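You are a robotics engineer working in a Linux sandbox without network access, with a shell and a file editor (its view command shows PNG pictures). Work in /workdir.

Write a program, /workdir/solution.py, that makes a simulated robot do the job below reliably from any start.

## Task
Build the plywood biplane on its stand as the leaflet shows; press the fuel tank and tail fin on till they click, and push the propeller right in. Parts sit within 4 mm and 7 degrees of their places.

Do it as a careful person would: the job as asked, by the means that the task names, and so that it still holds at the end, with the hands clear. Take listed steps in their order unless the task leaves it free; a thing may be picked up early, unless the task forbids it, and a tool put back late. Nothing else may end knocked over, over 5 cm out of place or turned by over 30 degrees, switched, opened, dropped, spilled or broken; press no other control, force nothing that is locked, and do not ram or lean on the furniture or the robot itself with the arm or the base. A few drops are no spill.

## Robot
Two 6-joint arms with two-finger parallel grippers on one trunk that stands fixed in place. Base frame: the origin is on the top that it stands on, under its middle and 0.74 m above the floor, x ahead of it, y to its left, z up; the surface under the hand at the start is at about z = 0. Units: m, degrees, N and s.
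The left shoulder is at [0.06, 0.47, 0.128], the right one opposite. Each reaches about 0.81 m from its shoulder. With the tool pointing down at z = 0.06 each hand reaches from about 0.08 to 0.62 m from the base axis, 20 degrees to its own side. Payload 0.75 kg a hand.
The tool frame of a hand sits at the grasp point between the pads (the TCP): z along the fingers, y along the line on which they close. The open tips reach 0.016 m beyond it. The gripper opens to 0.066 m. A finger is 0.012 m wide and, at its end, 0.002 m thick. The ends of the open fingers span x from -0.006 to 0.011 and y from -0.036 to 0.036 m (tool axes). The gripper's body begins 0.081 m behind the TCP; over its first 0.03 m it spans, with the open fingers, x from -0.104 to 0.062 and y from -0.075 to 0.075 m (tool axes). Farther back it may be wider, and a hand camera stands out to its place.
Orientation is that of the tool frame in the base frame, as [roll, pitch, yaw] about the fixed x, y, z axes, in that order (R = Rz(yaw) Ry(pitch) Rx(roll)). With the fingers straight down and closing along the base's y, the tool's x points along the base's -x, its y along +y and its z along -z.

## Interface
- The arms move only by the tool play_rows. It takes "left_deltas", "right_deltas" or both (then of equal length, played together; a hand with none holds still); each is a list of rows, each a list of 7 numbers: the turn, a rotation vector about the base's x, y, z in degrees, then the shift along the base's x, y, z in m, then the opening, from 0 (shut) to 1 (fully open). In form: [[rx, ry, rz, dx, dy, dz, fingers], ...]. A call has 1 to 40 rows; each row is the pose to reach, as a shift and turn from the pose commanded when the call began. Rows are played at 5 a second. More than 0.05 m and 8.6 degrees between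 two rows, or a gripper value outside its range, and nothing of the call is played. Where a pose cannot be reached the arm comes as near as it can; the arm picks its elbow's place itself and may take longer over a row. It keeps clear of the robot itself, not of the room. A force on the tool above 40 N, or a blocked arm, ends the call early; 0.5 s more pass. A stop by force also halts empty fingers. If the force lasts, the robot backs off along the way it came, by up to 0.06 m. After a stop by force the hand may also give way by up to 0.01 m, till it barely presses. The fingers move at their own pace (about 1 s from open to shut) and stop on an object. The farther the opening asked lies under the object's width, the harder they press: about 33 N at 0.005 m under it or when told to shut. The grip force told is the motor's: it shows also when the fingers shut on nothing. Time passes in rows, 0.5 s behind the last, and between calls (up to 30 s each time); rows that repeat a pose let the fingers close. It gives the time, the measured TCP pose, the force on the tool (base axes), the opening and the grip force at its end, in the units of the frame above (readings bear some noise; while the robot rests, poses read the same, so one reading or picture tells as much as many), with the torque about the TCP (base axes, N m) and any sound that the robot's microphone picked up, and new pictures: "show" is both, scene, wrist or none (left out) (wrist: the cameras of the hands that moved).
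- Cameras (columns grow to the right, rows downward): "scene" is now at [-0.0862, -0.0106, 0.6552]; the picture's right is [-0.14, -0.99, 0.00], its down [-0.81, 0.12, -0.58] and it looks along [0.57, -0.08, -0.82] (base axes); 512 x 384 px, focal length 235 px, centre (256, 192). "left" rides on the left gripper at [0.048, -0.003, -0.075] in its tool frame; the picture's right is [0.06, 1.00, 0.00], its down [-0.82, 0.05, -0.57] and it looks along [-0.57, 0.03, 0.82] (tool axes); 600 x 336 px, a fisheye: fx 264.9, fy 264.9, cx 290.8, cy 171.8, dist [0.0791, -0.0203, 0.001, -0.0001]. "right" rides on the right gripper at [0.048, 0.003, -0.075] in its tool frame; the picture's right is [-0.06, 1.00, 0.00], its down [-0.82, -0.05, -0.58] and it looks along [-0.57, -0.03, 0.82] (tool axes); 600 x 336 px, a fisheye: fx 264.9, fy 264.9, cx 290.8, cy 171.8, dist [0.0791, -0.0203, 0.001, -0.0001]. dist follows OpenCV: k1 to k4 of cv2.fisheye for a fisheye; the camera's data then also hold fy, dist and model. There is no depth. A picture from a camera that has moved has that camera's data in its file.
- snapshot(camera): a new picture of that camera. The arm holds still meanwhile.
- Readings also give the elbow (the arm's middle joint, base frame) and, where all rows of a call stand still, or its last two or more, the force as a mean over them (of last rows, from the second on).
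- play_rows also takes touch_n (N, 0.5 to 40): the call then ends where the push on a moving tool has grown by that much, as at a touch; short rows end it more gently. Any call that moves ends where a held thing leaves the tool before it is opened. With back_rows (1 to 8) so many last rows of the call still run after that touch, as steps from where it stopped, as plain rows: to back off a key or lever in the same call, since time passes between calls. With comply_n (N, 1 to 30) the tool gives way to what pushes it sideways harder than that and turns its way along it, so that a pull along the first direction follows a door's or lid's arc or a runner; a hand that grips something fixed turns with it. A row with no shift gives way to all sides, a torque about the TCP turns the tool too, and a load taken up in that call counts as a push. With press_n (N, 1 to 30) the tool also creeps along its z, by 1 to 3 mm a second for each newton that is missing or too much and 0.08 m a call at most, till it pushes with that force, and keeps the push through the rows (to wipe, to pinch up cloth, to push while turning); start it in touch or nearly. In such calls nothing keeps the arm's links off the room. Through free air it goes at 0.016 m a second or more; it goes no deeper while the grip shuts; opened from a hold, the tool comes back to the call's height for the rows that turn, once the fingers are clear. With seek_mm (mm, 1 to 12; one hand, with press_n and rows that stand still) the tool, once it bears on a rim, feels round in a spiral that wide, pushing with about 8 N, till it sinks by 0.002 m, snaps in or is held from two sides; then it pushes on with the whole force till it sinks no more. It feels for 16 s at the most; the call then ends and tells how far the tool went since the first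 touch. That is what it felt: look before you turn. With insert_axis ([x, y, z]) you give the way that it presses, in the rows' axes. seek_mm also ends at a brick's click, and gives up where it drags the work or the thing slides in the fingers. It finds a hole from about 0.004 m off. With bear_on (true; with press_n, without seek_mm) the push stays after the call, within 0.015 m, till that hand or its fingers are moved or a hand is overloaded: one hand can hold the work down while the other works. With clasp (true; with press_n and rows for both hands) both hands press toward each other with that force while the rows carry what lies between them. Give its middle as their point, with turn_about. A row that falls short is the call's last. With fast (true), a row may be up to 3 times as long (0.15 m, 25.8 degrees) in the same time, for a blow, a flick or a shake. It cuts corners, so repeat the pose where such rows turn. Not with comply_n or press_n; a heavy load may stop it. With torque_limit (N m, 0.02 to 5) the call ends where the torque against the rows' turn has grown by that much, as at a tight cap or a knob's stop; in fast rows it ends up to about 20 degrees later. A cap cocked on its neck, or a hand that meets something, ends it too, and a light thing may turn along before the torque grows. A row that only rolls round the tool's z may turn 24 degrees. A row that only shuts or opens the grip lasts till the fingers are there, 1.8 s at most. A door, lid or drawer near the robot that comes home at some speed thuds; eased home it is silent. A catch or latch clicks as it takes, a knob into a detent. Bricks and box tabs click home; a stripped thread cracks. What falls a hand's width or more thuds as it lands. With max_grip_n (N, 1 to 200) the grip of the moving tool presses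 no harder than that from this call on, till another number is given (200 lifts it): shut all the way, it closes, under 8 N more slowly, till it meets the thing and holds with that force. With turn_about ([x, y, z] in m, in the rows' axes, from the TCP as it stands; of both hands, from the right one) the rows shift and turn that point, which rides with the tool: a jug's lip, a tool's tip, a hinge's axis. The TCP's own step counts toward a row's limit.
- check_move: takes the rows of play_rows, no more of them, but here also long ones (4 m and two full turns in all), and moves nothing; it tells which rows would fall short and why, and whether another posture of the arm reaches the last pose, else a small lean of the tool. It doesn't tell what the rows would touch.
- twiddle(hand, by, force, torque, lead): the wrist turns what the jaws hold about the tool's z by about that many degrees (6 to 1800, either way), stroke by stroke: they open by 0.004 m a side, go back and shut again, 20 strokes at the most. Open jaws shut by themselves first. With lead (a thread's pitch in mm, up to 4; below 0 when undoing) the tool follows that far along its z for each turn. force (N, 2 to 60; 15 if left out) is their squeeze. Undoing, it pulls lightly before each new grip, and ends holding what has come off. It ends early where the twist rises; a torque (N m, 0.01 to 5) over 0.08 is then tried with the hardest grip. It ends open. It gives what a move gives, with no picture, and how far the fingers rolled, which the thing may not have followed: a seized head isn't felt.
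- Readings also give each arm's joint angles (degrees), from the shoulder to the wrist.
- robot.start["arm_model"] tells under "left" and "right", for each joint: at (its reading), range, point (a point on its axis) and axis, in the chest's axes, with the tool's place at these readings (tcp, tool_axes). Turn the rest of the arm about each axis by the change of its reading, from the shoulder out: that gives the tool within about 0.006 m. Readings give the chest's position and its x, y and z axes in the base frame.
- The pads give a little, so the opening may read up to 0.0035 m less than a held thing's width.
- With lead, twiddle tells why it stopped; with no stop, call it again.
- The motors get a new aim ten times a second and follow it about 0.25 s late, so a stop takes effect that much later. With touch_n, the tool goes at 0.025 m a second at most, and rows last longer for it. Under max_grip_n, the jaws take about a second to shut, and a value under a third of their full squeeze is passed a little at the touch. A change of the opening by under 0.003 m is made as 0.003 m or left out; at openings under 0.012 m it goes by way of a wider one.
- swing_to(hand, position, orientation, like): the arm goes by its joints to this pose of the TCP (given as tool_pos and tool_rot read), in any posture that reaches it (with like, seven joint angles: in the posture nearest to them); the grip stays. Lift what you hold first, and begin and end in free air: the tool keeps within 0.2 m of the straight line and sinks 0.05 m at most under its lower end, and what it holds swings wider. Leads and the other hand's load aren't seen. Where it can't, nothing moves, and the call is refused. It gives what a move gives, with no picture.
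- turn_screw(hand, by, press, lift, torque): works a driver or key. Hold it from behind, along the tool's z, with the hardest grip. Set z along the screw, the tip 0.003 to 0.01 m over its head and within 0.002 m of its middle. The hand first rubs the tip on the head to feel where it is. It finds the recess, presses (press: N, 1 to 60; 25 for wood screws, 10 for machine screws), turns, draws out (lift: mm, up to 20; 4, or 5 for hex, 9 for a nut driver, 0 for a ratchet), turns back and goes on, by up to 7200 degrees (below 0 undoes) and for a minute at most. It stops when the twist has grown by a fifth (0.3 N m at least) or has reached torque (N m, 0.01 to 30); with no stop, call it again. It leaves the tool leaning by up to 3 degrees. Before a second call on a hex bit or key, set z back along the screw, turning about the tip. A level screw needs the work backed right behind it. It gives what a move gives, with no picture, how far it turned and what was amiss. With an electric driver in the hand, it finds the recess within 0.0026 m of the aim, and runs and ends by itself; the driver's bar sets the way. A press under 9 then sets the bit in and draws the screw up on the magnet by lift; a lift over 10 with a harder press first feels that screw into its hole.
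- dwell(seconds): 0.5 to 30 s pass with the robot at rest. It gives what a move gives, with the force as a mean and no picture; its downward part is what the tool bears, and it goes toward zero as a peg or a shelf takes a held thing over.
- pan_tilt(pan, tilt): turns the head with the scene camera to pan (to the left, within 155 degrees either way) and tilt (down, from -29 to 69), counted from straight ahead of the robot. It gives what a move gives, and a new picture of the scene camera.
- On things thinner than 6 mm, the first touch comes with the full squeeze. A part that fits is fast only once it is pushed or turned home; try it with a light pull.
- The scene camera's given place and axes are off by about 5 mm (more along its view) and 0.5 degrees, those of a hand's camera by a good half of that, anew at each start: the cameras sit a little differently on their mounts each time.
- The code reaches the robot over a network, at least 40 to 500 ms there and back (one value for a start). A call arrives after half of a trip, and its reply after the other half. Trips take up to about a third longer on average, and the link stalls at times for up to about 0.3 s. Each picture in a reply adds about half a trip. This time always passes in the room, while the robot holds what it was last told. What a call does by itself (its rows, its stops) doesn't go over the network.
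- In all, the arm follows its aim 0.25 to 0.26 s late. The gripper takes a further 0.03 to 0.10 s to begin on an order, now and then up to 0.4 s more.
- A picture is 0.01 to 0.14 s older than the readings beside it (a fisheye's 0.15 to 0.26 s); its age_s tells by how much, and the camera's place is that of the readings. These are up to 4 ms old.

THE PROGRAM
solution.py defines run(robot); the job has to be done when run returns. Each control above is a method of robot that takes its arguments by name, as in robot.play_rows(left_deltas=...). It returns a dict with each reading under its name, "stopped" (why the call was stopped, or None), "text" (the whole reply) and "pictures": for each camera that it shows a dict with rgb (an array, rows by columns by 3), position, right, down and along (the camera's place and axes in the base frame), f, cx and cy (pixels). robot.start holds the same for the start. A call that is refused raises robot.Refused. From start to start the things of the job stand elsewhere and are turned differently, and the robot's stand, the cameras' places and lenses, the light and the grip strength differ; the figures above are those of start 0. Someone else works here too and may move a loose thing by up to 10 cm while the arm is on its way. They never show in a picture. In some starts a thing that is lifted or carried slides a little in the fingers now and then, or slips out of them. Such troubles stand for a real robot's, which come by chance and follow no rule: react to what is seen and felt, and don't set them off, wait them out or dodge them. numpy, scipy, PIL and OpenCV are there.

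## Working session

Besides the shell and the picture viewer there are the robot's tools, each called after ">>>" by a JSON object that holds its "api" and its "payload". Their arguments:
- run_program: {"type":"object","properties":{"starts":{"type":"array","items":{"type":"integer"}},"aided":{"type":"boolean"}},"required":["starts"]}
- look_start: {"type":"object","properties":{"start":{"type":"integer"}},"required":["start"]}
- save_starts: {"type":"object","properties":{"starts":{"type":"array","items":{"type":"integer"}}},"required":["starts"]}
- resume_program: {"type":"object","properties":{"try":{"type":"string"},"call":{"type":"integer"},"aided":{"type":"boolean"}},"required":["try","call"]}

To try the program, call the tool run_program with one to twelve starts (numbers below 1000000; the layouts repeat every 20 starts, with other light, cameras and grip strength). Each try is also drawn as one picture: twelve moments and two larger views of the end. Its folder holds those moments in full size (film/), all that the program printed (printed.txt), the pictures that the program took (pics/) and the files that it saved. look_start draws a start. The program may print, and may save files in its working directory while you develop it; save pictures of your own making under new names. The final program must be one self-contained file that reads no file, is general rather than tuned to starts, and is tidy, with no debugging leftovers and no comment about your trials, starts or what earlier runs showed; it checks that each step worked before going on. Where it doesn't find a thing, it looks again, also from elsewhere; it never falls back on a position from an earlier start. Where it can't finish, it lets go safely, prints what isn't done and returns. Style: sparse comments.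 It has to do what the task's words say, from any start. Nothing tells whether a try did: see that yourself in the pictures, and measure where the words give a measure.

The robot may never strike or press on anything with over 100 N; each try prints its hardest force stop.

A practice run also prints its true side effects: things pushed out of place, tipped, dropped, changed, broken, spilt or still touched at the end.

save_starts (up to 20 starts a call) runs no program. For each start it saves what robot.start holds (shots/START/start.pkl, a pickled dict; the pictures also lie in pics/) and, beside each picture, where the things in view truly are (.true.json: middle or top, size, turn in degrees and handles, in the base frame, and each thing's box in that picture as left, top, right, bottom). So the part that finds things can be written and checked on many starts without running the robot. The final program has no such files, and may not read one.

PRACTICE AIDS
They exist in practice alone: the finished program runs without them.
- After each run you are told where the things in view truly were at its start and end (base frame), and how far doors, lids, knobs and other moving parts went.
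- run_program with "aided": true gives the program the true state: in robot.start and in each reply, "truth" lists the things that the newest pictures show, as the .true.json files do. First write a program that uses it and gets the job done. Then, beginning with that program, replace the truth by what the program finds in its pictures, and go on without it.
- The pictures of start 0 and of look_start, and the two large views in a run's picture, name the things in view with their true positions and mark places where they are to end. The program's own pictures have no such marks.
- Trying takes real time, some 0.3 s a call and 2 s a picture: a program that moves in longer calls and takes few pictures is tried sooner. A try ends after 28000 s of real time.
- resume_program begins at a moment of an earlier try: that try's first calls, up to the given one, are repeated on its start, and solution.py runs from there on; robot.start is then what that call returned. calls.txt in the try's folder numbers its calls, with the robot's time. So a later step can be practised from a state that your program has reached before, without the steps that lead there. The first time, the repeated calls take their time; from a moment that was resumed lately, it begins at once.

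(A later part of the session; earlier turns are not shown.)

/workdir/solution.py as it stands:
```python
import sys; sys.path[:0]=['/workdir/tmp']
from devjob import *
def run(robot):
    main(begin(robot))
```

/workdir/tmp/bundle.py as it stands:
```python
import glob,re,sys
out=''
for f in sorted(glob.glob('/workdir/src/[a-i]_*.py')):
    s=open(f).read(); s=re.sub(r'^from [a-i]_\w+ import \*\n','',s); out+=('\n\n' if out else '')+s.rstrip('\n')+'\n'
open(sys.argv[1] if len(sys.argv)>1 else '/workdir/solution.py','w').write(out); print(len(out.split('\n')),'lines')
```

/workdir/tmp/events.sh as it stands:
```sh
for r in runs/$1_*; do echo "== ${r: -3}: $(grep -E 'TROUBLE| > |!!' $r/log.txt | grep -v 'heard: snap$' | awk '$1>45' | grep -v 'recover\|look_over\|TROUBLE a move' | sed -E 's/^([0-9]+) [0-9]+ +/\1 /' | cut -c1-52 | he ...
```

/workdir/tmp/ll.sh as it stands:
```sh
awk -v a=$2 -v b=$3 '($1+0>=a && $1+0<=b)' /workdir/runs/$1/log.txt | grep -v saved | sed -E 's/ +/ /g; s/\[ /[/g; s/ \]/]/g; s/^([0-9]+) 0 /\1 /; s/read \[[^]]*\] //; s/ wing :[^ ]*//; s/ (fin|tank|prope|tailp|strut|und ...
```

>>> {"api": "run_program", "payload": {"starts": [414,415,430,431,432,433,434,435,436,437,438,439]}}

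```text
start 414: the program ran to its end; ended at 958 s after 454 calls; force stops 0; side effects: none; picture: runs/067_start414/film.png
truly, at the start (base frame, m): biplane stand middle [0.344, 0.059, 0.041], turned 41.0 degrees; undercarriage middle [0.303, -0.154, 0.04], turned -91.0 degrees; lower wing middle [0.339, 0.333, 0.028], turned -82.0 degrees; fuselage middle [0.402, -0.206, 0.051], turned 179.0 degrees; wing strut middle [0.304, -0.236, 0.036], turned -91.0 degrees; wing strut middle [0.303, -0.274, 0.036], turned -91.0 degrees; upper wing middle [0.411, 0.343, 0.028], turned -82.0 degrees; tailplane middle [0.258, 0.394, 0.028], turned -82.0 degrees; propeller middle [0.319, -0.311, 0.043], turned -1.0 degrees; fuel tank middle [0.178, 0.278, 0.007], turned 64.0 degrees; tail fin middle [0.175, 0.191, 0.006], turned 135.0 degrees; wing parts board middle [0.343, 0.333, 0.013], turned -82.0 degrees; fuselage parts board middle [0.35, -0.221, 0.025], turned -91.0 degrees; biplane leaflet middle [0.596, 0.09, 0.133], turned -83.0 degrees
truly, at the end (base frame, m): biplane stand middle [0.342, 0.055, 0.041], turned 40.0 degrees; undercarriage middle [0.359, 0.035, 0.043], turned -140.0 degrees; lower wing middle [0.359, 0.035, 0.063], turned -141.0 degrees; fuselage middle [0.34, 0.057, 0.101], turned 40.0 degrees; wing strut middle [0.419, 0.085, 0.092], turned 39.0 degrees; wing strut middle [0.298, -0.014, 0.092], turned -141.0 degrees; upper wing middle [0.359, 0.036, 0.121], turned -141.0 degrees; tailplane middle [0.296, 0.11, 0.095], turned 39.0 degrees; propeller middle [0.391, -0.002, 0.086], turned 40.0 degrees; fuel tank middle [0.359, 0.036, 0.131], turned -139.0 degrees; tail fin middle [0.295, 0.111, 0.12], turned 40.0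 degrees; wing parts board middle [0.343, 0.333, 0.013], turned -82.0 degrees; fuselage parts board middle [0.349, -0.222, 0.025], turned -91.0 degrees; biplane leaflet middle [0.596, 0.09, 0.133], turned -83.0 degrees
done 10

start 415: the program ran to its end; ended at 1259 s after 502 calls; force stops 0; side effects: none; picture: runs/067_start415/film.png
truly, at the start (base frame, m): biplane stand middle [0.286, -0.029, 0.041], turned -94.0 degrees; undercarriage middle [0.248, -0.239, 0.04], turned -98.0 degrees; lower wing middle [0.264, 0.243, 0.028], turned -85.0 degrees; fuselage middle [0.34, -0.304, 0.051], turned 172.0 degrees; wing strut middle [0.239, -0.321, 0.036], turned -98.0 degrees; wing strut middle [0.233, -0.358, 0.036], turned -98.0 degrees; upper wing middle [0.336, 0.249, 0.028], turned -85.0 degrees; tailplane middle [0.186, 0.307, 0.028], turned -85.0 degrees; propeller middle [0.244, -0.397, 0.043], turned -8.0 degrees; fuel tank middle [0.159, 0.171, 0.018], turned 98.0 degrees; tail fin middle [0.261, 0.086, 0.006], turned -31.0 degrees; fuselage parts board middle [0.286, -0.311, 0.025], turned -98.0 degrees; wing parts board middle [0.269, 0.243, 0.013], turned -85.0 degrees; biplane leaflet middle [0.539, 0.001, 0.133], turned -96.0 degrees
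truly, at the end (base frame, m): biplane stand middle [0.286, -0.032, 0.041], turned -93.0 degrees; undercarriage middle [0.259, -0.031, 0.043], turned -93.0 degrees; lower wing middle [0.259, -0.031, 0.063], turned -93.0 degrees; fuselage middle [0.288, -0.033, 0.101], turned -94.0 degrees; wing strut middle [0.255, -0.108, 0.092], turned -93.0 degrees; wing strut middle [0.264, 0.047, 0.092], turned -93.0 degrees; upper wing middle [0.259, -0.031, 0.121], turned -94.0 degrees; tailplane middle [0.356, -0.038, 0.095], turned -95.0 degrees; propeller middle [0.209, -0.027, 0.086], turned -95.0 degrees; fuel tank middle [0.259, -0.031, 0.131], turned -94.0 degrees; tail fin middle [0.358, -0.038, 0.12], turned -94.0 degrees; fuselage parts board middle [0.286, -0.312, 0.025], turned -98.0 degrees; wing parts board middle [0.269, 0.243, 0.013], turned -85.0 degrees; biplane leaflet middle [0.539, 0.001, 0.133], turned -96.0 degrees
done 10

start 430: the program ran to its end; ended at 1061 s after 477 calls; force stops 0; side effects: none; picture: runs/067_start430/film.png
truly, at the start (base frame, m): biplane stand middle [0.301, -0.08, 0.041], turned -122.0 degrees; undercarriage middle [0.302, -0.284, 0.04], turned -91.0 degrees; lower wing middle [0.327, 0.207, 0.028], turned -95.0 degrees; fuselage middle [0.358, -0.539, 0.035], turned -101.0 degrees; wing strut middle [0.302, -0.366, 0.036], turned -91.0 degrees; wing strut middle [0.301, -0.404, 0.036], turned -91.0 degrees; upper wing middle [0.4, 0.201, 0.028], turned -95.0 degrees; tailplane middle [0.262, 0.284, 0.028], turned -95.0 degrees; propeller middle [0.316, -0.441, 0.043], turned -1.0 degrees; fuel tank middle [0.161, 0.301, 0.007], turned 143.0 degrees; tail fin middle [0.177, 0.168, 0.006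], turned 131.0 degrees; wing parts board middle [0.332, 0.207, 0.013], turned -95.0 degrees; fuselage parts board middle [0.348, -0.351, 0.025], turned -91.0 degrees; biplane leaflet middle [0.576, -0.014, 0.133], turned -89.0 degrees
truly, at the end (base frame, m): biplane stand middle [0.301, -0.08, 0.041], turned -122.0 degrees; undercarriage middle [0.279, -0.066, 0.043], turned 58.0 degrees; lower wing middle [0.279, -0.066, 0.063], turned -121.0 degrees; fuselage middle [0.303, -0.081, 0.101], turned -123.0 degrees; wing strut middle [0.238, -0.133, 0.092], turned 59.0 degrees; wing strut middle [0.319, 0.001, 0.092], turned -121.0 degrees; upper wing middle [0.279, -0.066, 0.121], turned -121.0 degrees; tailplane middle [0.361, -0.119, 0.095], turned -123.0 degrees; propeller middle [0.237, -0.039, 0.086], turned -123.0 degrees; fuel tank middle [0.279, -0.066, 0.131], turned -122.0 degrees; tail fin middle [0.362, -0.119, 0.12], turned -122.0 degrees; fuselage parts board middle [0.347, -0.352, 0.025], turned -91.0 degrees; wing parts board middle [0.332, 0.207, 0.013], turned -95.0 degrees; biplane leaflet middle [0.576, -0.014, 0.133], turned -89.0 degrees
done 10

start 431: the program ran to its end; ended at 923 s after 437 calls; force stops 0; side effects: none; picture: runs/067_start431/film.png
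truly, at the start (base frame, m): biplane stand middle [0.25, -0.059, 0.041], turned 41.0 degrees; undercarriage middle [0.237, -0.274, 0.04], turned -89.0 degrees; lower wing middle [0.278, 0.279, 0.028], turned -89.0 degrees; fuselage middle [0.122, -0.28, 0.035], turned -22.0 degrees; wing strut middle [0.241, -0.356, 0.036], turned -89.0 degrees; wing strut middle [0.241, -0.394, 0.036], turned -89.0 degrees; upper wing middle [0.351, 0.28, 0.028], turned -89.0 degrees; tailplane middle [0.206, 0.35, 0.028], turned -89.0 degrees; propeller middle [0.258, -0.43, 0.043], turned 1.0 degrees; fuel tank middle [0.11, 0.3, 0.007], turned -13.0 degrees; tail fin middle [0.133, 0.154, 0.006], turned -50.0 degrees; biplane leaflet middle [0.52, -0.042, 0.133], turned -86.0 degrees; fuselage parts board middle [0.286, -0.339, 0.025], turned -89.0 degrees; wing parts board middle [0.283, 0.279, 0.013], turned -89.0 degrees
truly, at the end (base frame, m): biplane stand middle [0.249, -0.061, 0.041], turned 40.0 degrees; undercarriage middle [0.265, -0.08, 0.043], turned 40.0 degrees; lower wing middle [0.265, -0.08, 0.063], turned -139.0 degrees; fuselage middle [0.246, -0.059, 0.101], turned 41.0 degrees; wing strut middle [0.325, -0.03, 0.092], turned 41.0 degrees; wing strut middle [0.206, -0.131, 0.092], turned -139.0 degrees; upper wing middle [0.265, -0.08, 0.121], turned 41.0 degrees; tailplane middle [0.202, -0.007, 0.095], turned 41.0 degrees; propeller middle [0.298, -0.118, 0.086], turned 42.0 degrees; fuel tank middle [0.265, -0.081, 0.131], turned -140.0 degrees; tail fin middle [0.201, -0.006, 0.12], turned 41.0 degrees; wing parts board middle [0.283, 0.279, 0.013], turned -89.0 degrees; fuselage parts board middle [0.285, -0.34, 0.025], turned -89.0 degrees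; biplane leaflet middle [0.52, -0.042, 0.133], turned -86.0 degrees
done 10

start 432: the program ran to its end; ended at 994 s after 459 calls; force stops 0; side effects: none; picture: runs/067_start432/film.png
truly, at the start (base frame, m): biplane stand middle [0.292, 0.022, 0.041], turned 15.0 degrees; undercarriage middle [0.288, -0.18, 0.04], turned -87.0 degrees; lower wing middle [0.336, 0.332, 0.028], turned -92.0 degrees; fuselage middle [0.391, -0.225, 0.051], turned -177.0 degrees; wing strut middle [0.295, -0.262, 0.036], turned -87.0 degrees; wing strut middle [0.297, -0.3, 0.036], turned -87.0 degrees; upper wing middle [0.409, 0.33, 0.028], turned -92.0 degrees; tailplane middle [0.267, 0.406, 0.028], turned -92.0 degrees; propeller middle [0.315, -0.336, 0.043], turned 3.0 degrees; fuel tank middle [0.197, 0.368, 0.007], turned -17.0 degrees; tail fin middle [0.231, 0.185, 0.006], turned 16.0 degrees; fuselage parts board middle [0.34, -0.244, 0.025], turned -87.0 degrees; wing parts board middle [0.341, 0.332, 0.013], turned -92.0 degrees; biplane leaflet middle [0.591, 0.094, 0.133], turned -96.0 degrees
truly, at the end (base frame, m): biplane stand middle [0.291, 0.022, 0.041], turned 14.0 degrees; undercarriage middle [0.297, -0.003, 0.043], turned 14.0 degrees; lower wing middle [0.297, -0.003, 0.063], turned 15.0 degrees; fuselage middle [0.29, 0.025, 0.101], turned 15.0 degrees; wing strut middle [0.373, 0.018, 0.092], turned 15.0 degrees; wing strut middle [0.222, -0.024, 0.092], turned -165.0 degrees; upper wing middle [0.297, -0.003, 0.121], turned -165.0 degrees; tailplane middle [0.272, 0.091, 0.095], turned 15.0 degrees; propeller middle [0.311, -0.051, 0.086], turned 17.0 degrees; fuel tank middle [0.297, -0.003, 0.131], turned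 -165.0 degrees; tail fin middle [0.271, 0.092, 0.12], turned 16.0 degrees; wing parts board middle [0.341, 0.332, 0.013], turned -91.0 degrees; fuselage parts board middle [0.338, -0.245, 0.025], turned -87.0 degrees; biplane leaflet middle [0.591, 0.094, 0.133], turned -96.0 degrees
done 10

start 433: the program ran to its end; ended at 992 s after 467 calls; force stops 0; side effects: none; picture: runs/067_start433/film.png
truly, at the start (base frame, m): biplane stand middle [0.297, -0.028, 0.041], turned 56.0 degrees; undercarriage middle [0.091, -0.233, 0.036], turned -2.0 degrees; lower wing middle [0.275, 0.258, 0.028], turned -84.0 degrees; fuselage middle [0.295, -0.169, 0.035], turned 88.0 degrees; wing strut middle [0.258, -0.365, 0.036], turned -85.0 degrees; wing strut middle [0.262, -0.403, 0.036], turned -85.0 degrees; upper wing middle [0.347, 0.266, 0.028], turned -84.0 degrees; tailplane middle [0.197, 0.323, 0.028], turned -84.0 degrees; propeller middle [0.281, -0.438, 0.043], turned 5.0 degrees; fuel tank middle [0.131, 0.131, 0.007], turned -84.0 degrees; tail fin middle [0.276, 0.114, 0.006], turned 35.0 degrees; fuselage parts board middle [0.303, -0.345, 0.025], turned -85.0 degrees; biplane leaflet middle [0.562, -0.054, 0.133], turned -92.0 degrees; wing parts board middle [0.28, 0.259, 0.013], turned -84.0 degrees
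truly, at the end (base frame, m): biplane stand middle [0.296, -0.029, 0.041], turned 55.0 degrees; undercarriage middle [0.317, -0.044, 0.043], turned 55.0 degrees; lower wing middle [0.317, -0.044, 0.063], turned -125.0 degrees; fuselage middle [0.294, -0.027, 0.101], turned 54.0 degrees; wing strut middle [0.362, 0.02, 0.092], turned -125.0 degrees; wing strut middle [0.273, -0.108, 0.092], turned -125.0 degrees; upper wing middle [0.317, -0.044, 0.121], turned 55.0 degrees; tailplane middle [0.239, 0.013, 0.095], turned 54.0 degrees; propeller middle [0.357, -0.073, 0.086], turned 55.0 degrees; fuel tank middle [0.317, -0.044, 0.131], turned -126.0 degrees; tail fin middle [0.237, 0.014, 0.12], turned 54.0 degrees; fuselage parts board middle [0.303, -0.345, 0.025], turned -85.0 degrees; wing parts board middle [0.28, 0.259, 0.013], turned -84.0 degrees; biplane leaflet middle [0.562, -0.054, 0.133], turned -92.0 degrees
done 10

start 434: the program ran to its end; ended at 887 s after 418 calls; force stops 0; side effects: none; picture: runs/067_start434/film.png
truly, at the start (base frame, m): biplane stand middle [0.344, 0.059, 0.041], turned 41.0 degrees; undercarriage middle [0.303, -0.155, 0.04], turned -91.0 degrees; lower wing middle [0.339, 0.333, 0.028], turned -82.0 degrees; fuselage middle [0.402, -0.206, 0.051], turned 179.0 degrees; wing strut middle [0.304, -0.237, 0.036], turned -91.0 degrees; wing strut middle [0.303, -0.275, 0.036], turned -91.0 degrees; upper wing middle [0.411, 0.343, 0.028], turned -82.0 degrees; tailplane middle [0.258, 0.394, 0.028], turned -82.0 degrees; propeller middle [0.319, -0.311, 0.043], turned -1.0 degrees; fuel tank middle [0.178, 0.278, 0.007], turned 63.0 degrees; tail fin middle [0.175, 0.191, 0.006], turned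 135.0 degrees; fuselage parts board middle [0.35, -0.221, 0.025], turned -91.0 degrees; wing parts board middle [0.344, 0.333, 0.013], turned -82.0 degrees; biplane leaflet middle [0.596, 0.09, 0.133], turned -83.0 degrees
truly, at the end (base frame, m): biplane stand middle [0.342, 0.056, 0.041], turned 40.0 degrees; undercarriage middle [0.359, 0.036, 0.043], turned -141.0 degrees; lower wing middle [0.359, 0.036, 0.063], turned -141.0 degrees; fuselage middle [0.341, 0.058, 0.101], turned 39.0 degrees; wing strut middle [0.419, 0.085, 0.092], turned 39.0 degrees; wing strut middle [0.298, -0.014, 0.092], turned -141.0 degrees; upper wing middle [0.359, 0.036, 0.121], turned -141.0 degrees; tailplane middle [0.299, 0.111, 0.095], turned 39.0 degrees; propeller middle [0.39, -0.004, 0.086], turned 39.0 degrees; fuel tank middle [0.359, 0.035, 0.131], turned -140.0 degrees; tail fin middle [0.298, 0.112, 0.12], turned 39.0 degrees; wing parts board middle [0.344, 0.333, 0.013], turned -82.0 degrees; fuselage parts board middle [0.348, -0.223, 0.025], turned -91.0 degrees; biplane leaflet middle [0.596, 0.09, 0.133], turned -83.0 degrees
done 10

start 435: the program ran to its end; ended at 1209 s after 466 calls; force stops 0; side effects: none; picture: runs/067_start435/film.png
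truly, at the start (base frame, m): biplane stand middle [0.286, -0.029, 0.041], turned -94.0 degrees; undercarriage middle [0.249, -0.239, 0.04], turned -98.0 degrees; lower wing middle [0.264, 0.243, 0.028], turned -84.0 degrees; fuselage middle [0.34, -0.303, 0.051], turned 172.0 degrees; wing strut middle [0.239, -0.321, 0.036], turned -98.0 degrees; wing strut middle [0.233, -0.358, 0.036], turned -98.0 degrees; upper wing middle [0.336, 0.25, 0.028], turned -84.0 degrees; tailplane middle [0.186, 0.307, 0.028], turned -84.0 degrees; propeller middle [0.244, -0.397, 0.043], turned -8.0 degrees; fuel tank middle [0.159, 0.171, 0.018], turned 98.0 degrees; tail fin middle [0.261, 0.086, 0.006], turned -31.0 degrees; biplane leaflet middle [0.539, 0.001, 0.133], turned -96.0 degrees; fuselage parts board middle [0.287, -0.311, 0.025], turned -98.0 degrees; wing parts board middle [0.268, 0.243, 0.013], turned -84.0 degrees
truly, at the end (base frame, m): biplane stand middle [0.286, -0.031, 0.041], turned -93.0 degrees; undercarriage middle [0.26, -0.03, 0.043], turned -93.0 degrees; lower wing middle [0.26, -0.03, 0.063], turned -93.0 degrees; fuselage middle [0.289, -0.032, 0.101], turned -93.0 degrees; wing strut middle [0.256, -0.108, 0.092], turned -93.0 degrees; wing strut middle [0.265, 0.048, 0.092], turned -94.0 degrees; upper wing middle [0.26, -0.03, 0.121], turned -93.0 degrees; tailplane middle [0.357, -0.036, 0.095], turned -93.0 degrees; propeller middle [0.21, -0.027, 0.086], turned -94.0 degrees; fuel tank middle [0.26, -0.03, 0.131], turned -93.0 degrees; tail fin middle [0.358, -0.036, 0.12], turned -93.0 degrees; fuselage parts board middle [0.286, -0.312, 0.025], turned -98.0 degrees; wing parts board middle [0.269, 0.243, 0.013], turned -84.0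 degrees; biplane leaflet middle [0.539, 0.001, 0.133], turned -96.0 degrees
done 10

start 436: the program ran to its end; ended at 1154 s after 514 calls; force stops 0; side effects: none; picture: runs/067_start436/film.png
truly, at the start (base frame, m): biplane stand middle [0.324, 0.061, 0.041], turned -117.0 degrees; undercarriage middle [0.277, -0.122, 0.04], turned -94.0 degrees; lower wing middle [0.297, 0.391, 0.028], turned -79.0 degrees; fuselage middle [0.373, -0.179, 0.051], turned 176.0 degrees; wing strut middle [0.273, -0.204, 0.036], turned -94.0 degrees; wing strut middle [0.271, -0.242, 0.036], turned -94.0 degrees; upper wing middle [0.369, 0.405, 0.028], turned -79.0 degrees; tailplane middle [0.214, 0.448, 0.028], turned -79.0 degrees; propeller middle [0.284, -0.279, 0.043], turned -4.0 degrees; fuel tank middle [0.232, 0.356, 0.023], turned 11.0 degrees; tail fin middle [0.283, 0.232, 0.006], turned -81.0 degrees; fuselage parts board middle [0.32, -0.191, 0.025], turned -94.0 degrees; wing parts board middle [0.302, 0.392, 0.013], turned -79.0 degrees; biplane leaflet middle [0.602, 0.09, 0.133], turned -88.0 degrees
truly, at the end (base frame, m): biplane stand middle [0.321, 0.057, 0.041], turned -116.0 degrees; undercarriage middle [0.298, 0.068, 0.043], turned -116.0 degrees; lower wing middle [0.298, 0.068, 0.063], turned -115.0 degrees; fuselage middle [0.324, 0.056, 0.101], turned -115.0 degrees; wing strut middle [0.265, -0.003, 0.092], turned 65.0 degrees; wing strut middle [0.331, 0.139, 0.092], turned -115.0 degrees; upper wing middle [0.298, 0.068, 0.121], turned -115.0 degrees; tailplane middle [0.386, 0.028, 0.095], turned -114.0 degrees; propeller middle [0.252, 0.089, 0.086], turned -115.0 degrees; fuel tank middle [0.298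, 0.068, 0.131], turned 65.0 degrees; tail fin middle [0.387, 0.027, 0.12], turned -116.0 degrees; wing parts board middle [0.302, 0.392, 0.013], turned -79.0 degrees; fuselage parts board middle [0.319, -0.19, 0.025], turned -94.0 degrees; biplane leaflet middle [0.602, 0.09, 0.133], turned -88.0 degrees
done 10

start 437: the program ran to its end; ended at 889 s after 415 calls; force stops 0; side effects: none; picture: runs/067_start437/film.png
truly, at the start (base frame, m): biplane stand middle [0.285, 0.077, 0.041], turned 89.0 degrees; undercarriage middle [0.311, -0.128, 0.04], turned -88.0 degrees; lower wing middle [0.328, 0.439, 0.028], turned -90.0 degrees; fuselage middle [0.413, -0.175, 0.051], turned -178.0 degrees; wing strut middle [0.316, -0.21, 0.036], turned -88.0 degrees; wing strut middle [0.317, -0.248, 0.036], turned -88.0 degrees; upper wing middle [0.401, 0.438, 0.028], turned -90.0 degrees; tailplane middle [0.258, 0.512, 0.028], turned -90.0 degrees; propeller middle [0.335, -0.284, 0.043], turned 2.0 degrees; fuel tank middle [0.192, 0.434, 0.007], turned -108.0 degrees; tail fin middle [0.153, 0.268, 0.006], turned -55.0 degrees; wing parts board middle [0.333, 0.439, 0.013], turned -90.0 degrees; fuselage parts board middle [0.361, -0.192, 0.025], turned -88.0 degrees; biplane leaflet middle [0.606, 0.045, 0.133], turned -89.0 degrees
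truly, at the end (base frame, m): biplane stand middle [0.282, 0.071, 0.041], turned 87.0 degrees; undercarriage middle [0.308, 0.07, 0.043], turned -93.0 degrees; lower wing middle [0.308, 0.07, 0.063], turned -93.0 degrees; fuselage middle [0.28, 0.071, 0.101], turned 88.0 degrees; wing strut middle [0.312, 0.148, 0.092], turned 87.0 degrees; wing strut middle [0.304, -0.008, 0.092], turned -93.0 degrees; upper wing middle [0.308, 0.07, 0.121], turned -93.0 degrees; tailplane middle [0.211, 0.073, 0.095], turned 89.0 degrees; propeller middle [0.358, 0.069, 0.086], turned 89.0 degrees; fuel tank middle [0.308, 0.07, 0.131], turned -91.0 degrees; tail fin middle [0.21, 0.073, 0.12], turned 90.0 degrees; wing parts board middle [0.333, 0.439, 0.013], turned -90.0 degrees; fuselage parts board middle [0.358, -0.194, 0.025], turned -88.0 degrees; biplane leaflet middle [0.606, 0.045, 0.133], turned -89.0 degrees
done 10

start 438: the program ran to its end; ended at 952 s after 458 calls; force stops 0; side effects: none; picture: runs/067_start438/film.png
truly, at the start (base frame, m): biplane stand middle [0.297, 0.077, 0.041], turned -100.0 degrees; undercarriage middle [0.362, -0.335, 0.036], turned 172.0 degrees; lower wing middle [0.334, 0.433, 0.028], turned -79.0 degrees; fuselage middle [0.446, 0.169, 0.035], turned 3.0 degrees; wing strut middle [0.304, -0.181, 0.036], turned -92.0 degrees; wing strut middle [0.303, -0.219, 0.036], turned -92.0 degrees; upper wing middle [0.406, 0.447, 0.028], turned -79.0 degrees; tailplane middle [0.251, 0.49, 0.028], turned -79.0 degrees; propeller middle [0.317, -0.256, 0.043], turned -2.0 degrees; fuel tank middle [0.292, 0.261, 0.007], turned 53.0 degrees; tail fin middle [0.253, 0.191, 0.006], turned -174.0 degrees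; wing parts board middle [0.339, 0.434, 0.013], turned -79.0 degrees; fuselage parts board middle [0.351, -0.167, 0.025], turned -92.0 degrees; biplane leaflet middle [0.604, 0.146, 0.133], turned -93.0 degrees
truly, at the end (base frame, m): biplane stand middle [0.295, 0.074, 0.041], turned -100.0 degrees; undercarriage middle [0.27, 0.078, 0.043], turned -100.0 degrees; lower wing middle [0.269, 0.078, 0.063], turned -99.0 degrees; fuselage middle [0.298, 0.074, 0.101], turned -98.0 degrees; wing strut middle [0.257, 0.001, 0.092], turned -99.0 degrees; wing strut middle [0.282, 0.155, 0.092], turned -99.0 degrees; upper wing middle [0.269, 0.078, 0.121], turned -99.0 degrees; tailplane middle [0.366, 0.064, 0.095], turned -97.0 degrees; propeller middle [0.22, 0.085, 0.086], turned -99.0 degrees; fuel tank middle [0.269, 0.078, 0.131], turned 82.0 degrees; tail fin middle [0.367, 0.064, 0.12], turned -98.0 degrees; wing parts board middle [0.339, 0.434, 0.013], turned -79.0 degrees; fuselage parts board middle [0.35, -0.168, 0.025], turned -92.0 degrees; biplane leaflet middle [0.605, 0.146, 0.133], turned -93.0 degrees
done 10

start 439: the program ran to its end; ended at 1055 s after 443 calls; force stops 0; side effects: none; picture: runs/067_start439/film.png
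truly, at the start (base frame, m): biplane stand middle [0.278, -0.049, 0.041], turned 89.0 degrees; undercarriage middle [0.116, -0.16, 0.036], turned 63.0 degrees; lower wing middle [0.27, 0.259, 0.028], turned -58.0 degrees; fuselage middle [0.177, -0.342, 0.035], turned -178.0 degrees; wing strut middle [0.29, -0.36, 0.036], turned -88.0 degrees; wing strut middle [0.291, -0.398, 0.036], turned -88.0 degrees; upper wing middle [0.332, 0.297, 0.028], turned -58.0 degrees; tailplane middle [0.172, 0.282, 0.028], turned -58.0 degrees; propeller middle [0.308, -0.434, 0.043], turned 2.0 degrees; fuel tank middle [0.214, 0.152, 0.016], turned 87.0 degrees; tail fin middle [0.208, 0.118, 0.006], turned 121.0 degrees; fuselage parts board middle [0.336, -0.343, 0.025], turned -88.0 degrees; wing parts board middle [0.274, 0.261, 0.013], turned -58.0 degrees; biplane leaflet middle [0.616, -0.034, 0.133], turned -88.0 degrees
truly, at the end (base frame, m): biplane stand middle [0.278, -0.051, 0.041], turned 87.0 degrees; undercarriage middle [0.304, -0.052, 0.043], turned -93.0 degrees; lower wing middle [0.304, -0.052, 0.063], turned -93.0 degrees; fuselage middle [0.275, -0.05, 0.101], turned 87.0 degrees; wing strut middle [0.308, 0.026, 0.092], turned -93.0 degrees; wing strut middle [0.299, -0.13, 0.092], turned -93.0 degrees; upper wing middle [0.303, -0.052, 0.121], turned -93.0 degrees; tailplane middle [0.207, -0.046, 0.095], turned 87.0 degrees; propeller middle [0.353, -0.054, 0.086], turned 87.0 degrees; fuel tank middle [0.304, -0.052, 0.131], turned 87.0 degrees; tail fin middle [0.205, -0.046, 0.12], turned 87.0 degrees; fuselage parts board middle [0.335, -0.343, 0.025], turned -88.0 degrees; wing parts board middle [0.274, 0.261, 0.013], turned -58.0 degrees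; biplane leaflet middle [0.616, -0.034, 0.133], turned -88.0 degrees
done 10
```

```bash
cd /workdir; bash tmp/events.sh 067 | cut -c1-260
```

```text
== 414: 102 > withdraw lower wing |405 > press propeller (0.3,)|
== 415: 82 > move_aside fin|96 > put_down left|341 TROUBLE the tailplane is not where it should be|352 !! play_rows right hand out of reach, approached|484 > press propeller (0.3,)|
== 430: 454 > press propeller (0.3,)|
== 431: 176 TROUBLE the strut is not home|205 > withdraw strut |
== 432: 255 TROUBLE the tank is not where it should be|259 > search tank|311 !! play_rows stopped in row 22 (left hand): the |312 > search tailplane|331 !! play_rows stopped in row 30 (left hand): the |332 > search tailplane|
== 433: 46 > search fin|82 > move_aside fin|85 > drag fin|97 > towed [ 75. -27.   0.   0.   0.   0.]|114 > put_down left|
== 434: 90 > withdraw lower wing |388 > reseat|
== 435: 69 > move_aside fin|84 > put_down left|426 > centre fin 52|443 > centre upper wing 68|
== 436: 170 > press strut (6,)|368 > move_aside fin|368 > put_down left|492 > press propeller (0.3,)|
== 437: 230 > drag tank|242 > towed [ 14. -79.   0.   0.   0.   0.]|393 > press propeller (0.3,)|
== 438: 77 > move_aside fin|90 > put_down left|289 > withdraw tank |322 !! play_rows stopped in row 9 (left hand): the h|323 > search tailplane|
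== 439: 184 > withdraw strut |
```

```bash
cd /workdir; cat tmp/events.sh; for d in runs/06[1-47]_*; do [ -f $d/log.txt ] && awk -v R=${d#runs/} '/ took /{t=$0} /left the tool|slipped out/{print R, "|", t, "|", substr($0,1,60)}' $d/log.txt; done | cut -c1-190
```

```text
for r in runs/$1_*; do echo "== ${r: -3}: $(grep -E 'TROUBLE| > |!!' $r/log.txt | grep -v 'heard: snap$' | awk '$1>45' | grep -v 'recover\|look_over\|TROUBLE a move' | sed -E 's/^([0-9]+) [0-9]+ +/\1 /' | cut -c1-52 | head -14 | tr '\n' '|')"; done
061_start386 | 101 227  took lower wing w 40.8 [-0.1  0.  -0.2 -0.1 -0.  -0.1] | 104 233   !! play_rows stopped in row 11 (left hand): the he
061_start386 | 101 227  took lower wing w 40.8 [-0.1  0.  -0.2 -0.1 -0.  -0.1] | 104 233  TROUBLE a move ended early: stopped in row 11 (left
062_start394 | 232 628  took lower wing w 40.8 [ 0.4  0.1  2.3 -0.  -0.1 -0.4] | 235 635   !! play_rows stopped in row 14 (left hand): the he
062_start394 | 232 628  took lower wing w 40.8 [ 0.4  0.1  2.3 -0.  -0.1 -0.4] | 235 635  TROUBLE a move ended early: stopped in row 14 (left
062_start395 | 101 252  took lower wing w 40.8 [ 0.1 -0.  -0.1 -0.1  0.   0. ] | 104 259   !! play_rows stopped in row 11 (left hand): the he
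062_start395 | 101 252  took lower wing w 40.8 [ 0.1 -0.  -0.1 -0.1  0.   0. ] | 104 259  TROUBLE a move ended early: stopped in row 11 (left
062_start395 | 257 616  took upper wing w 46.8 [-0.2  0.   0.1 -0.1  0.1  0. ] | 260 624   !! play_rows stopped in row 12 (left hand): the he
062_start395 | 257 616  took upper wing w 46.8 [-0.2  0.   0.1 -0.1  0.1  0. ] | 260 624  TROUBLE a move ended early: stopped in row 12 (left
063_start402 | 85 226  took lower wing w 40.8 [ 0.2 -0.   0.7  0.2 -0.1  0.1] | 88 234   !! play_rows stopped in row 9 (left hand): the held
063_start402 | 85 226  took lower wing w 40.8 [ 0.2 -0.   0.7  0.2 -0.1  0.1] | 88 234  TROUBLE a move ended early: stopped in row 9 (left h
063_start402 | 237 592  took upper wing w 46.8 [ 0.5 -0.  -0.4 -0.  -0.   0.1] | 240 600   !! play_rows stopped in row 12 (left hand): the he
063_start402 | 237 592  took upper wing w 46.8 [ 0.5 -0.  -0.4 -0.  -0.   0.1] | 240 600  TROUBLE a move ended early: stopped in row 12 (left
063_start403 | 236 570  took upper wing w 46.7 [-0.1  0.  -0.2  0.   0.1  0.1] | 239 576   !! play_rows stopped in row 6 (left hand): the hel
063_start403 | 236 570  took upper wing w 46.7 [-0.1  0.  -0.2  0.   0.1  0.1] | 239 576  TROUBLE a move ended early: stopped in row 6 (left 
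063_start403 | 256 621  took upper wing w 46.7 [-0.3 -0.   1.7  0.1  0.   0. ] | 257 623   !! play_rows stopped in row 8 (left hand): the hel
063_start403 | 256 621  took upper wing w 46.7 [-0.3 -0.   1.7  0.1  0.   0. ] | 257 623  TROUBLE a move ended early: stopped in row 8 (left 
063_start403 | 274 662  took upper wing w 46.7 [-0.1  0.   2.5 -0.1  0.2 -0.1] | 279 673   !! play_rows stopped in row 9 (left hand): the hel
063_start403 | 274 662  took upper wing w 46.7 [-0.1  0.   2.5 -0.1  0.2 -0.1] | 279 673  TROUBLE a move ended early: stopped in row 9 (left 
063_start405 | 211 420  took upper wing w 47.1 [-0.2  0.  -0.2 -0.3 -0.1  0. ] | 214 426   !! play_rows stopped in row 7 (left hand): the hel
063_start405 | 211 420  took upper wing w 47.1 [-0.2  0.  -0.2 -0.3 -0.1  0. ] | 214 426  TROUBLE a move ended early: stopped in row 7 (left 
063_start405 | 371 776  took upper wing w 47.1 [-0.   0.   0.6 -0.2 -0.1  0.1] | 401 870   !! play_rows heard: thud | stopped in row 40 (left
063_start405 | 371 776  took upper wing w 47.1 [-0.   0.   0.6 -0.2 -0.1  0.1] | 401 870  TROUBLE a move ended early: stopped in row 40 (left
063_start405 | 582 1346  took fin w 7.9 [ 0.   1.6 -0.7 -0.2  0.4 -0.1] | 583 1349   !! play_rows stopped in row 10 (left hand): the h
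063_start405 | 582 1346  took fin w 7.9 [ 0.   1.6 -0.7 -0.2  0.4 -0.1] | 583 1349  TROUBLE a move ended early: stopped in row 10 (lef
063_start405 | 667 1594  took upper wing w 47.1 [ 0.3  0.   2.7 -0.1  0.   0.1] | 672 1606   !! play_rows stopped in row 8 (left hand): the he
063_start405 | 667 1594  took upper wing w 47.1 [ 0.3  0.   2.7 -0.1  0.   0.1] | 672 1606  TROUBLE a move ended early: stopped in row 8 (left
063_start405 | 785 1836  took tailplane w 33.0 [ 0.6 -0.1  2.5  0.  -0.  -0. ] | 799 1869   !! play_rows heard: thud | stopped in row 21 (lef
063_start405 | 785 1836  took tailplane w 33.0 [ 0.6 -0.1  2.5  0.  -0.  -0. ] | 799 1869  TROUBLE a move ended early: stopped in row 21 (lef
063_start406 | 488 1152  took propeller w 4.8 [ 2.  -0.   0.3  0.1 -0.2 -0.1] | 491 1159   !! play_rows stopped in row 11 (right hand): the 
063_start406 | 488 1152  took propeller w 4.8 [ 2.  -0.   0.3  0.1 -0.2 -0.1] | 491 1159  TROUBLE a move ended early: stopped in row 11 (rig
063_start409 | 112 244  took fuselage w 17.4 [-0.  -0.5 -0.8 -0.   0.1 -0. ] | 113 246   !! play_rows stopped in row 7 (right hand): the he
063_start409 | 112 244  took fuselage w 17.4 [-0.  -0.5 -0.8 -0.   0.1 -0. ] | 113 246  TROUBLE a move ended early: stopped in row 7 (right
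063_start411 | 278 669  took upper wing w 49.6 [ 0.1 -0.   0.3  0.1  0.1 -0.4] | 281 682   !! play_rows heard: thud | stops so far: 2 | stopp
063_start411 | 278 669  took upper wing w 49.6 [ 0.1 -0.   0.3  0.1  0.1 -0.4] | 281 682  TROUBLE a move ended early: stopped in row 14 (righ
064_start405 | 208 417  took upper wing w 47.1 [ 0.2  0.1 -0.3 -0.  -0.1  0.3] | 211 423   !! play_rows stopped in row 9 (left hand): the hel
064_start405 | 208 417  took upper wing w 47.1 [ 0.2  0.1 -0.3 -0.  -0.1  0.3] | 211 423  TROUBLE a move ended early: stopped in row 9 (left 
064_start405 | 231 476  took upper wing w 47.1 [ 0.2  0.  -0.2 -0.1 -0.2 -0.1] | 234 485   !! play_rows stopped in row 20 (left hand): the he
064_start405 | 231 476  took upper wing w 47.1 [ 0.2  0.  -0.2 -0.1 -0.2 -0.1] | 234 485  TROUBLE a move ended early: stopped in row 20 (left
064_start413 | 254 535  took upper wing w 46.8 [-0.  -0.  -0.4 -0.   0.  -0.1] | 257 541   !! play_rows stopped in row 10 (left hand): the he
064_start413 | 254 535  took upper wing w 46.8 [-0.  -0.  -0.4 -0.   0.  -0.1] | 257 541  TROUBLE a move ended early: stopped in row 10 (left
064_start414 | 680 1596  took propeller w 4.9 [-2.1 -0.1 -0.7 -0.   0.   0.5] | 683 1612   !! play_rows stopped in row 27 (right hand): the 
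064_start414 | 680 1596  took propeller w 4.9 [-2.1 -0.1 -0.7 -0.   0.   0.5] | 683 1612  TROUBLE a move ended early: stopped in row 27 (rig
067_start432 | 308 660  took tailplane w 32.6 [-0.6 -0.   1.   0.2  0.   0.2] | 311 669   !! play_rows stopped in row 22 (left hand): the he
067_start432 | 308 660  took tailplane w 32.6 [-0.6 -0.   1.   0.2  0.   0.2] | 311 669  TROUBLE a move ended early: stopped in row 22 (left
067_start432 | 328 707  took tailplane w 32.6 [-1.2  0.  -0.1 -0.1  0.3 -0.2] | 331 717   !! play_rows stopped in row 30 (left hand): the he
067_start432 | 328 707  took tailplane w 32.6 [-1.2  0.  -0.1 -0.1  0.3 -0.2] | 331 717  TROUBLE a move ended early: stopped in row 30 (left
067_start438 | 319 644  took tailplane w 32.7 [ 0.1 -0.   0.9  0.1 -0.  -0. ] | 322 650   !! play_rows stopped in row 9 (left hand): the hel
067_start438 | 319 644  took tailplane w 32.7 [ 0.1 -0.   0.9  0.1 -0.  -0. ] | 322 650  TROUBLE a move ended early: stopped in row 9 (left 
```

```bash
cd /workdir; W=190 bash tmp/ll.sh 067_start432 296 350; grep -h "plan tailplane" runs/067_*/log.txt | cut -c1-150
```

```text
297 look *stand:0.98/56 fusel:1.00/92 *fusel:0.85/132 upper:0.92/197 *tank:0.84/96
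297 DONE tank [-0.1 -0.2 0.8 -0.4 -0.3 0.1] clicks 1
300 look stand:0.96/69 fusel:0.95/13 lower:0.89/43 fusel:0.95/26 upper:0.80/16 *tailp:0.81/118
300 plan tailplane 1.8 [('left', 34, [0.0, 0.0, 5.0], [0.0, 0.0, -1.0])]
303 look *stand:0.98/55 *tailp:0.90/128
305 look *stand:1.00/17 *tailp:0.91/148
308 660 took tailplane w 32.6 [-0.6 -0. 1. 0.2 0. 0.2]
310 look *stand:0.99/37 *tailp:0.99/159
310 plan tailplane 1.5 [('left', 34, [-1.0, -0.0, 6.0], [-0.0, 0.0, -1.0])]
311 669 !! play_rows stopped in row 22 (left hand): the held thing left the tool; the commanded pose is now the measured one
311 669 TROUBLE a move ended early: stopped in row 22 (left hand): the held thing left the tool; the commanded pose is now the measured one
311 669 > recover tailplane
312 671 > search tailplane
315 676 look stand:0.96/37 fusel:0.97/66 lower:0.57/14 fusel:0.75/44 upper:0.75/44
315 676 leaflet True [588. 100.]
318 look stand:0.94/77
318 identify tailplane True [135. 314. 5.] [0.01 0.03 1.] z [0. 0. 1.]
320 look *tailp:0.80/131
320 plan tailplane 32.1 [('left', 34, [0.0, 0.0, 5.0], [0.3, 0.0, -1.0]), ('right', 6, [28.0, 9.0, 3.0], [-1.0, -0.3, 0.0])]
323 look *stand:0.00/0 *tailp:0.99/108
325 look *tailp:0.94/151
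328 707 took tailplane w 32.6 [-1.2 0. -0.1 -0.1 0.3 -0.2]
330 look *tailp:0.95/162
330 plan tailplane 2.3 [('left', 34, [0.0, -0.0, 6.0], [0.3, -0.0, -1.0])]
331 717 !! play_rows stopped in row 30 (left hand): the held thing left the tool; the commanded pose is now the measured one
331 717 TROUBLE a move ended early: stopped in row 30 (left hand): the held thing left the tool; the commanded pose is now the measured one
331 717 > recover tailplane
332 719 > search tailplane
335 728 look stand:0.92/37 fusel:0.98/64 lower:0.54/13 fusel:0.77/45 upper:0.73/45
335 728 leaflet True [588. 101.]
338 look stand:0.90/68 lower:0.66/40 fusel:0.91/178 upper:0.94/20
338 identify tailplane True [388. 114. 4.] [-0.01 -0. 1.] z [0. 0. 1.]
340 look stand:0.88/192 lower:0.81/81 fusel:0.88/173 upper:0.72/22 *tailp:0.89/147
340 plan tailplane 12.6 [('left', 34, [0.0, 0.0, 5.0], [-0.3, 0.0, -1.0]), ('right', 6, [-28.0, 9.0, 3.0], [1.0, -0.3, 0.0])]
343 look *stand:0.00/0 lower:0.89/55 *tailp:1.00/113
345 look *stand:0.00/0 lower:0.90/42 *tailp:0.97/152
348 759 took tailplane w 32.6 [-0.4 0. 0.3 0.2 0.1 0.1]
350 look *tailp:0.96/164
350 plan tailplane 2.3 [('left', 34, [0.0, -0.0, 5.0], [-0.3, -0.0, -1.0])]
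293 0  plan tailplane 1.9  [('left', 34, [0.0, 0.0, 5.0], [0.0, 0.0, -1.0])]
303 0  plan tailplane 1.7  [('left', 34, [2.0, -0.0, 6.0], [0.0, 0.0, -1.0])]
309 0  plan tailplane 13.6  [('left', 34, [0.0, 0.0, 5.0], [-0.5, 0.0, -0.9]), ('right', 6, [28.0, 9.0, 3.0], [-1.0, -0.3, 0.0])]
320 0  plan tailplane 12.6  [('left', 34, [-0.0, 0.0, 6.0], [-0.5, 0.0, -0.9]), ('right', 6, [28.0, 9.0, 3.0], [-1.0, -0.3, 0.0])]
336 0  plan tailplane 7.2  [('right', 6, [27.0, 7.0, 3.0], [-1.0, -0.3, -0.0]), ('left', 34, [0.0, 0.0, 5.0], [0.3, 0.0, -1.0])]
350 0  plan tailplane 7.0  [('right', 6, [26.0, 7.0, 3.0], [-1.0, -0.3, -0.0]), ('left', 34, [0.0, 0.0, 5.0], [0.3, 0.0, -1.0])]
363 0  plan tailplane 7.1  [('right', 6, [26.0, 7.0, 3.0], [-1.0, -0.3, -0.0]), ('left', 34, [0.0, 0.0, 5.0], [0.3, 0.0, -1.0])]
380 0  plan tailplane 2.2  [('left', 34, [-0.0, -0.0, 6.0], [0.3, 0.0, -1.0])]
278 0  plan tailplane 13.2  [('left', 34, [0.0, 0.0, 5.0], [0.3, 0.0, -1.0]), ('right', 6, [28.0, 9.0, 3.0], [-0.3, -1.0, 0.0])]
288 0  plan tailplane 13.0  [('left', 34, [-0.0, -0.0, 6.0], [0.3, 0.0, -1.0]), ('right', 6, [28.0, 9.0, 3.0], [-0.9, -0.5, 0.0])]
304 0  plan tailplane 8.2  [('right', 6, [29.0, 8.0, 3.0], [-0.9, -0.5, -0.0])]
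327 0  plan tailplane inf  []
337 0  plan tailplane 3.1  [('left', 34, [0.0, -0.0, 5.0], [-0.5, 0.0, -0.9])]
300 0  plan tailplane 1.8  [('left', 34, [0.0, 0.0, 5.0], [0.0, 0.0, -1.0])]
310 0  plan tailplane 1.5  [('left', 34, [-1.0, -0.0, 6.0], [-0.0, 0.0, -1.0])]
320 0  plan tailplane 32.1  [('left', 34, [0.0, 0.0, 5.0], [0.3, 0.0, -1.0]), ('right', 6, [28.0, 9.0, 3.0], [-1.0, -0.3, 0.0])]
330 0  plan tailplane 2.3  [('left', 34, [0.0, -0.0, 6.0], [0.3, -0.0, -1.0])]
340 0  plan tailplane 12.6  [('left', 34, [0.0, 0.0, 5.0], [-0.3, 0.0, -1.0]), ('right', 6, [-28.0, 9.0, 3.0], [1.0, -0.3, 0.0])]
350 0  plan tailplane 2.3  [('left', 34, [0.0, -0.0, 5.0], [-0.3, -0.0, -1.0])]
330 0  plan tailplane 11.7  [('left', 34, [0.0, 0.0, 5.0], [-0.3, 0.0, -1.0]), ('right', 6, [-28.0, 9.0, 3.0], [0.9, -0.5, 0.0])]
340 0  plan tailplane 1.9  [('left', 34, [1.0, -0.0, 6.0], [-0.3, -0.0, -1.0])]
278 0  plan tailplane 1.9  [('left', 34, [0.0, 0.0, 5.0], [0.0, 0.0, -1.0])]
289 0  plan tailplane 1.7  [('left', 34, [0.0, -0.0, 6.0], [0.0, 0.0, -1.0])]
289 0  plan tailplane 13.4  [('left', 34, [0.0, 0.0, 5.0], [-0.5, 0.0, -0.9]), ('right', 6, [28.0, 9.0, 3.0], [-1.0, -0.3, 0.0])]
300 0  plan tailplane 12.4  [('left', 34, [-0.0, 0.0, 6.0], [-0.5, -0.0, -0.9]), ('right', 6, [28.0, 9.0, 3.0], [-1.0, -0.3, 0.0])]
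315 0  plan tailplane 7.0  [('right', 6, [28.0, 9.0, 3.0], [-1.0, -0.3, -0.0]), ('left', 34, [0.0, 0.0, 5.0], [0.3, 0.0, -1.0])]
332 0  plan tailplane 2.5  [('left', 34, [0.0, -0.0, 5.0], [0.3, -0.0, -1.0])]
295 0  plan tailplane 14.3  [('left', 34, [0.0, 0.0, 5.0], [-0.5, 0.0, -0.9]), ('right', 6, [28.0, 9.0, 3.0], [-0.7, -0.7, 0.0])]
305 0  plan tailplane 13.1  [('left', 34, [-0.0, 0.0, 5.0], [-0.5, -0.0, -0.9]), ('right', 6, [28.0, 9.0, 3.0], [-0.7, -0.7, 0.0])]
321 0  plan tailplane 6.3  [('right', 6, [30.0, 9.0, 3.0], [-0.7, -0.7, 0.0]), ('left', 34, [0.0, 0.0, 5.0], [0.0, 0.0, -1.0])]
338 0  plan tailplane 2.3  [('left', 34, [-1.0, -0.0, 5.0], [0.0, -0.0, -1.0])]
282 0  plan tailplane 1.8  [('left', 34, [0.0, 0.0, 5.0], [0.0, 0.0, -1.0])]
293 0  plan tailplane 1.5  [('left', 34, [0.0, 0.0, 6.0], [0.0, 0.0, -1.0])]
310 0  plan tailplane 1.8  [('left', 34, [0.0, 0.0, 5.0], [0.0, 0.0, -1.0])]
321 0  plan tailplane 1.3  [('left', 34, [-0.0, -0.0, 6.0], [-0.0, 0.0, -1.0])]
331 0  plan tailplane 3.4  [('left', 34, [0.0, 0.0, 5.0], [0.0, 0.0, -1.0])]
341 0  plan tailplane 1.9  [('left', 34, [1.0, -0.0, 5.0], [0.0, -0.0, -1.0])]
304 0  plan tailplane 11.3  [('left', 34, [0.0, 0.0, 5.0], [-0.3, 0.0, -1.0]), ('right', 6, [-28.0, 9.0, 3.0], [0.3, -1.0, 0.0])]
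315 0  plan tailplane 2.8  [('left', 34, [2.0, -0.0, 6.0], [-0.3, -0.0, -1.0])]
```

```bash
cd /workdir; cp -r src src_067; python3 tmp/bundle.py tmp/bundle_067.py; rm -f runs/064_*/state_*.pkl
```

```text
2516 lines
```

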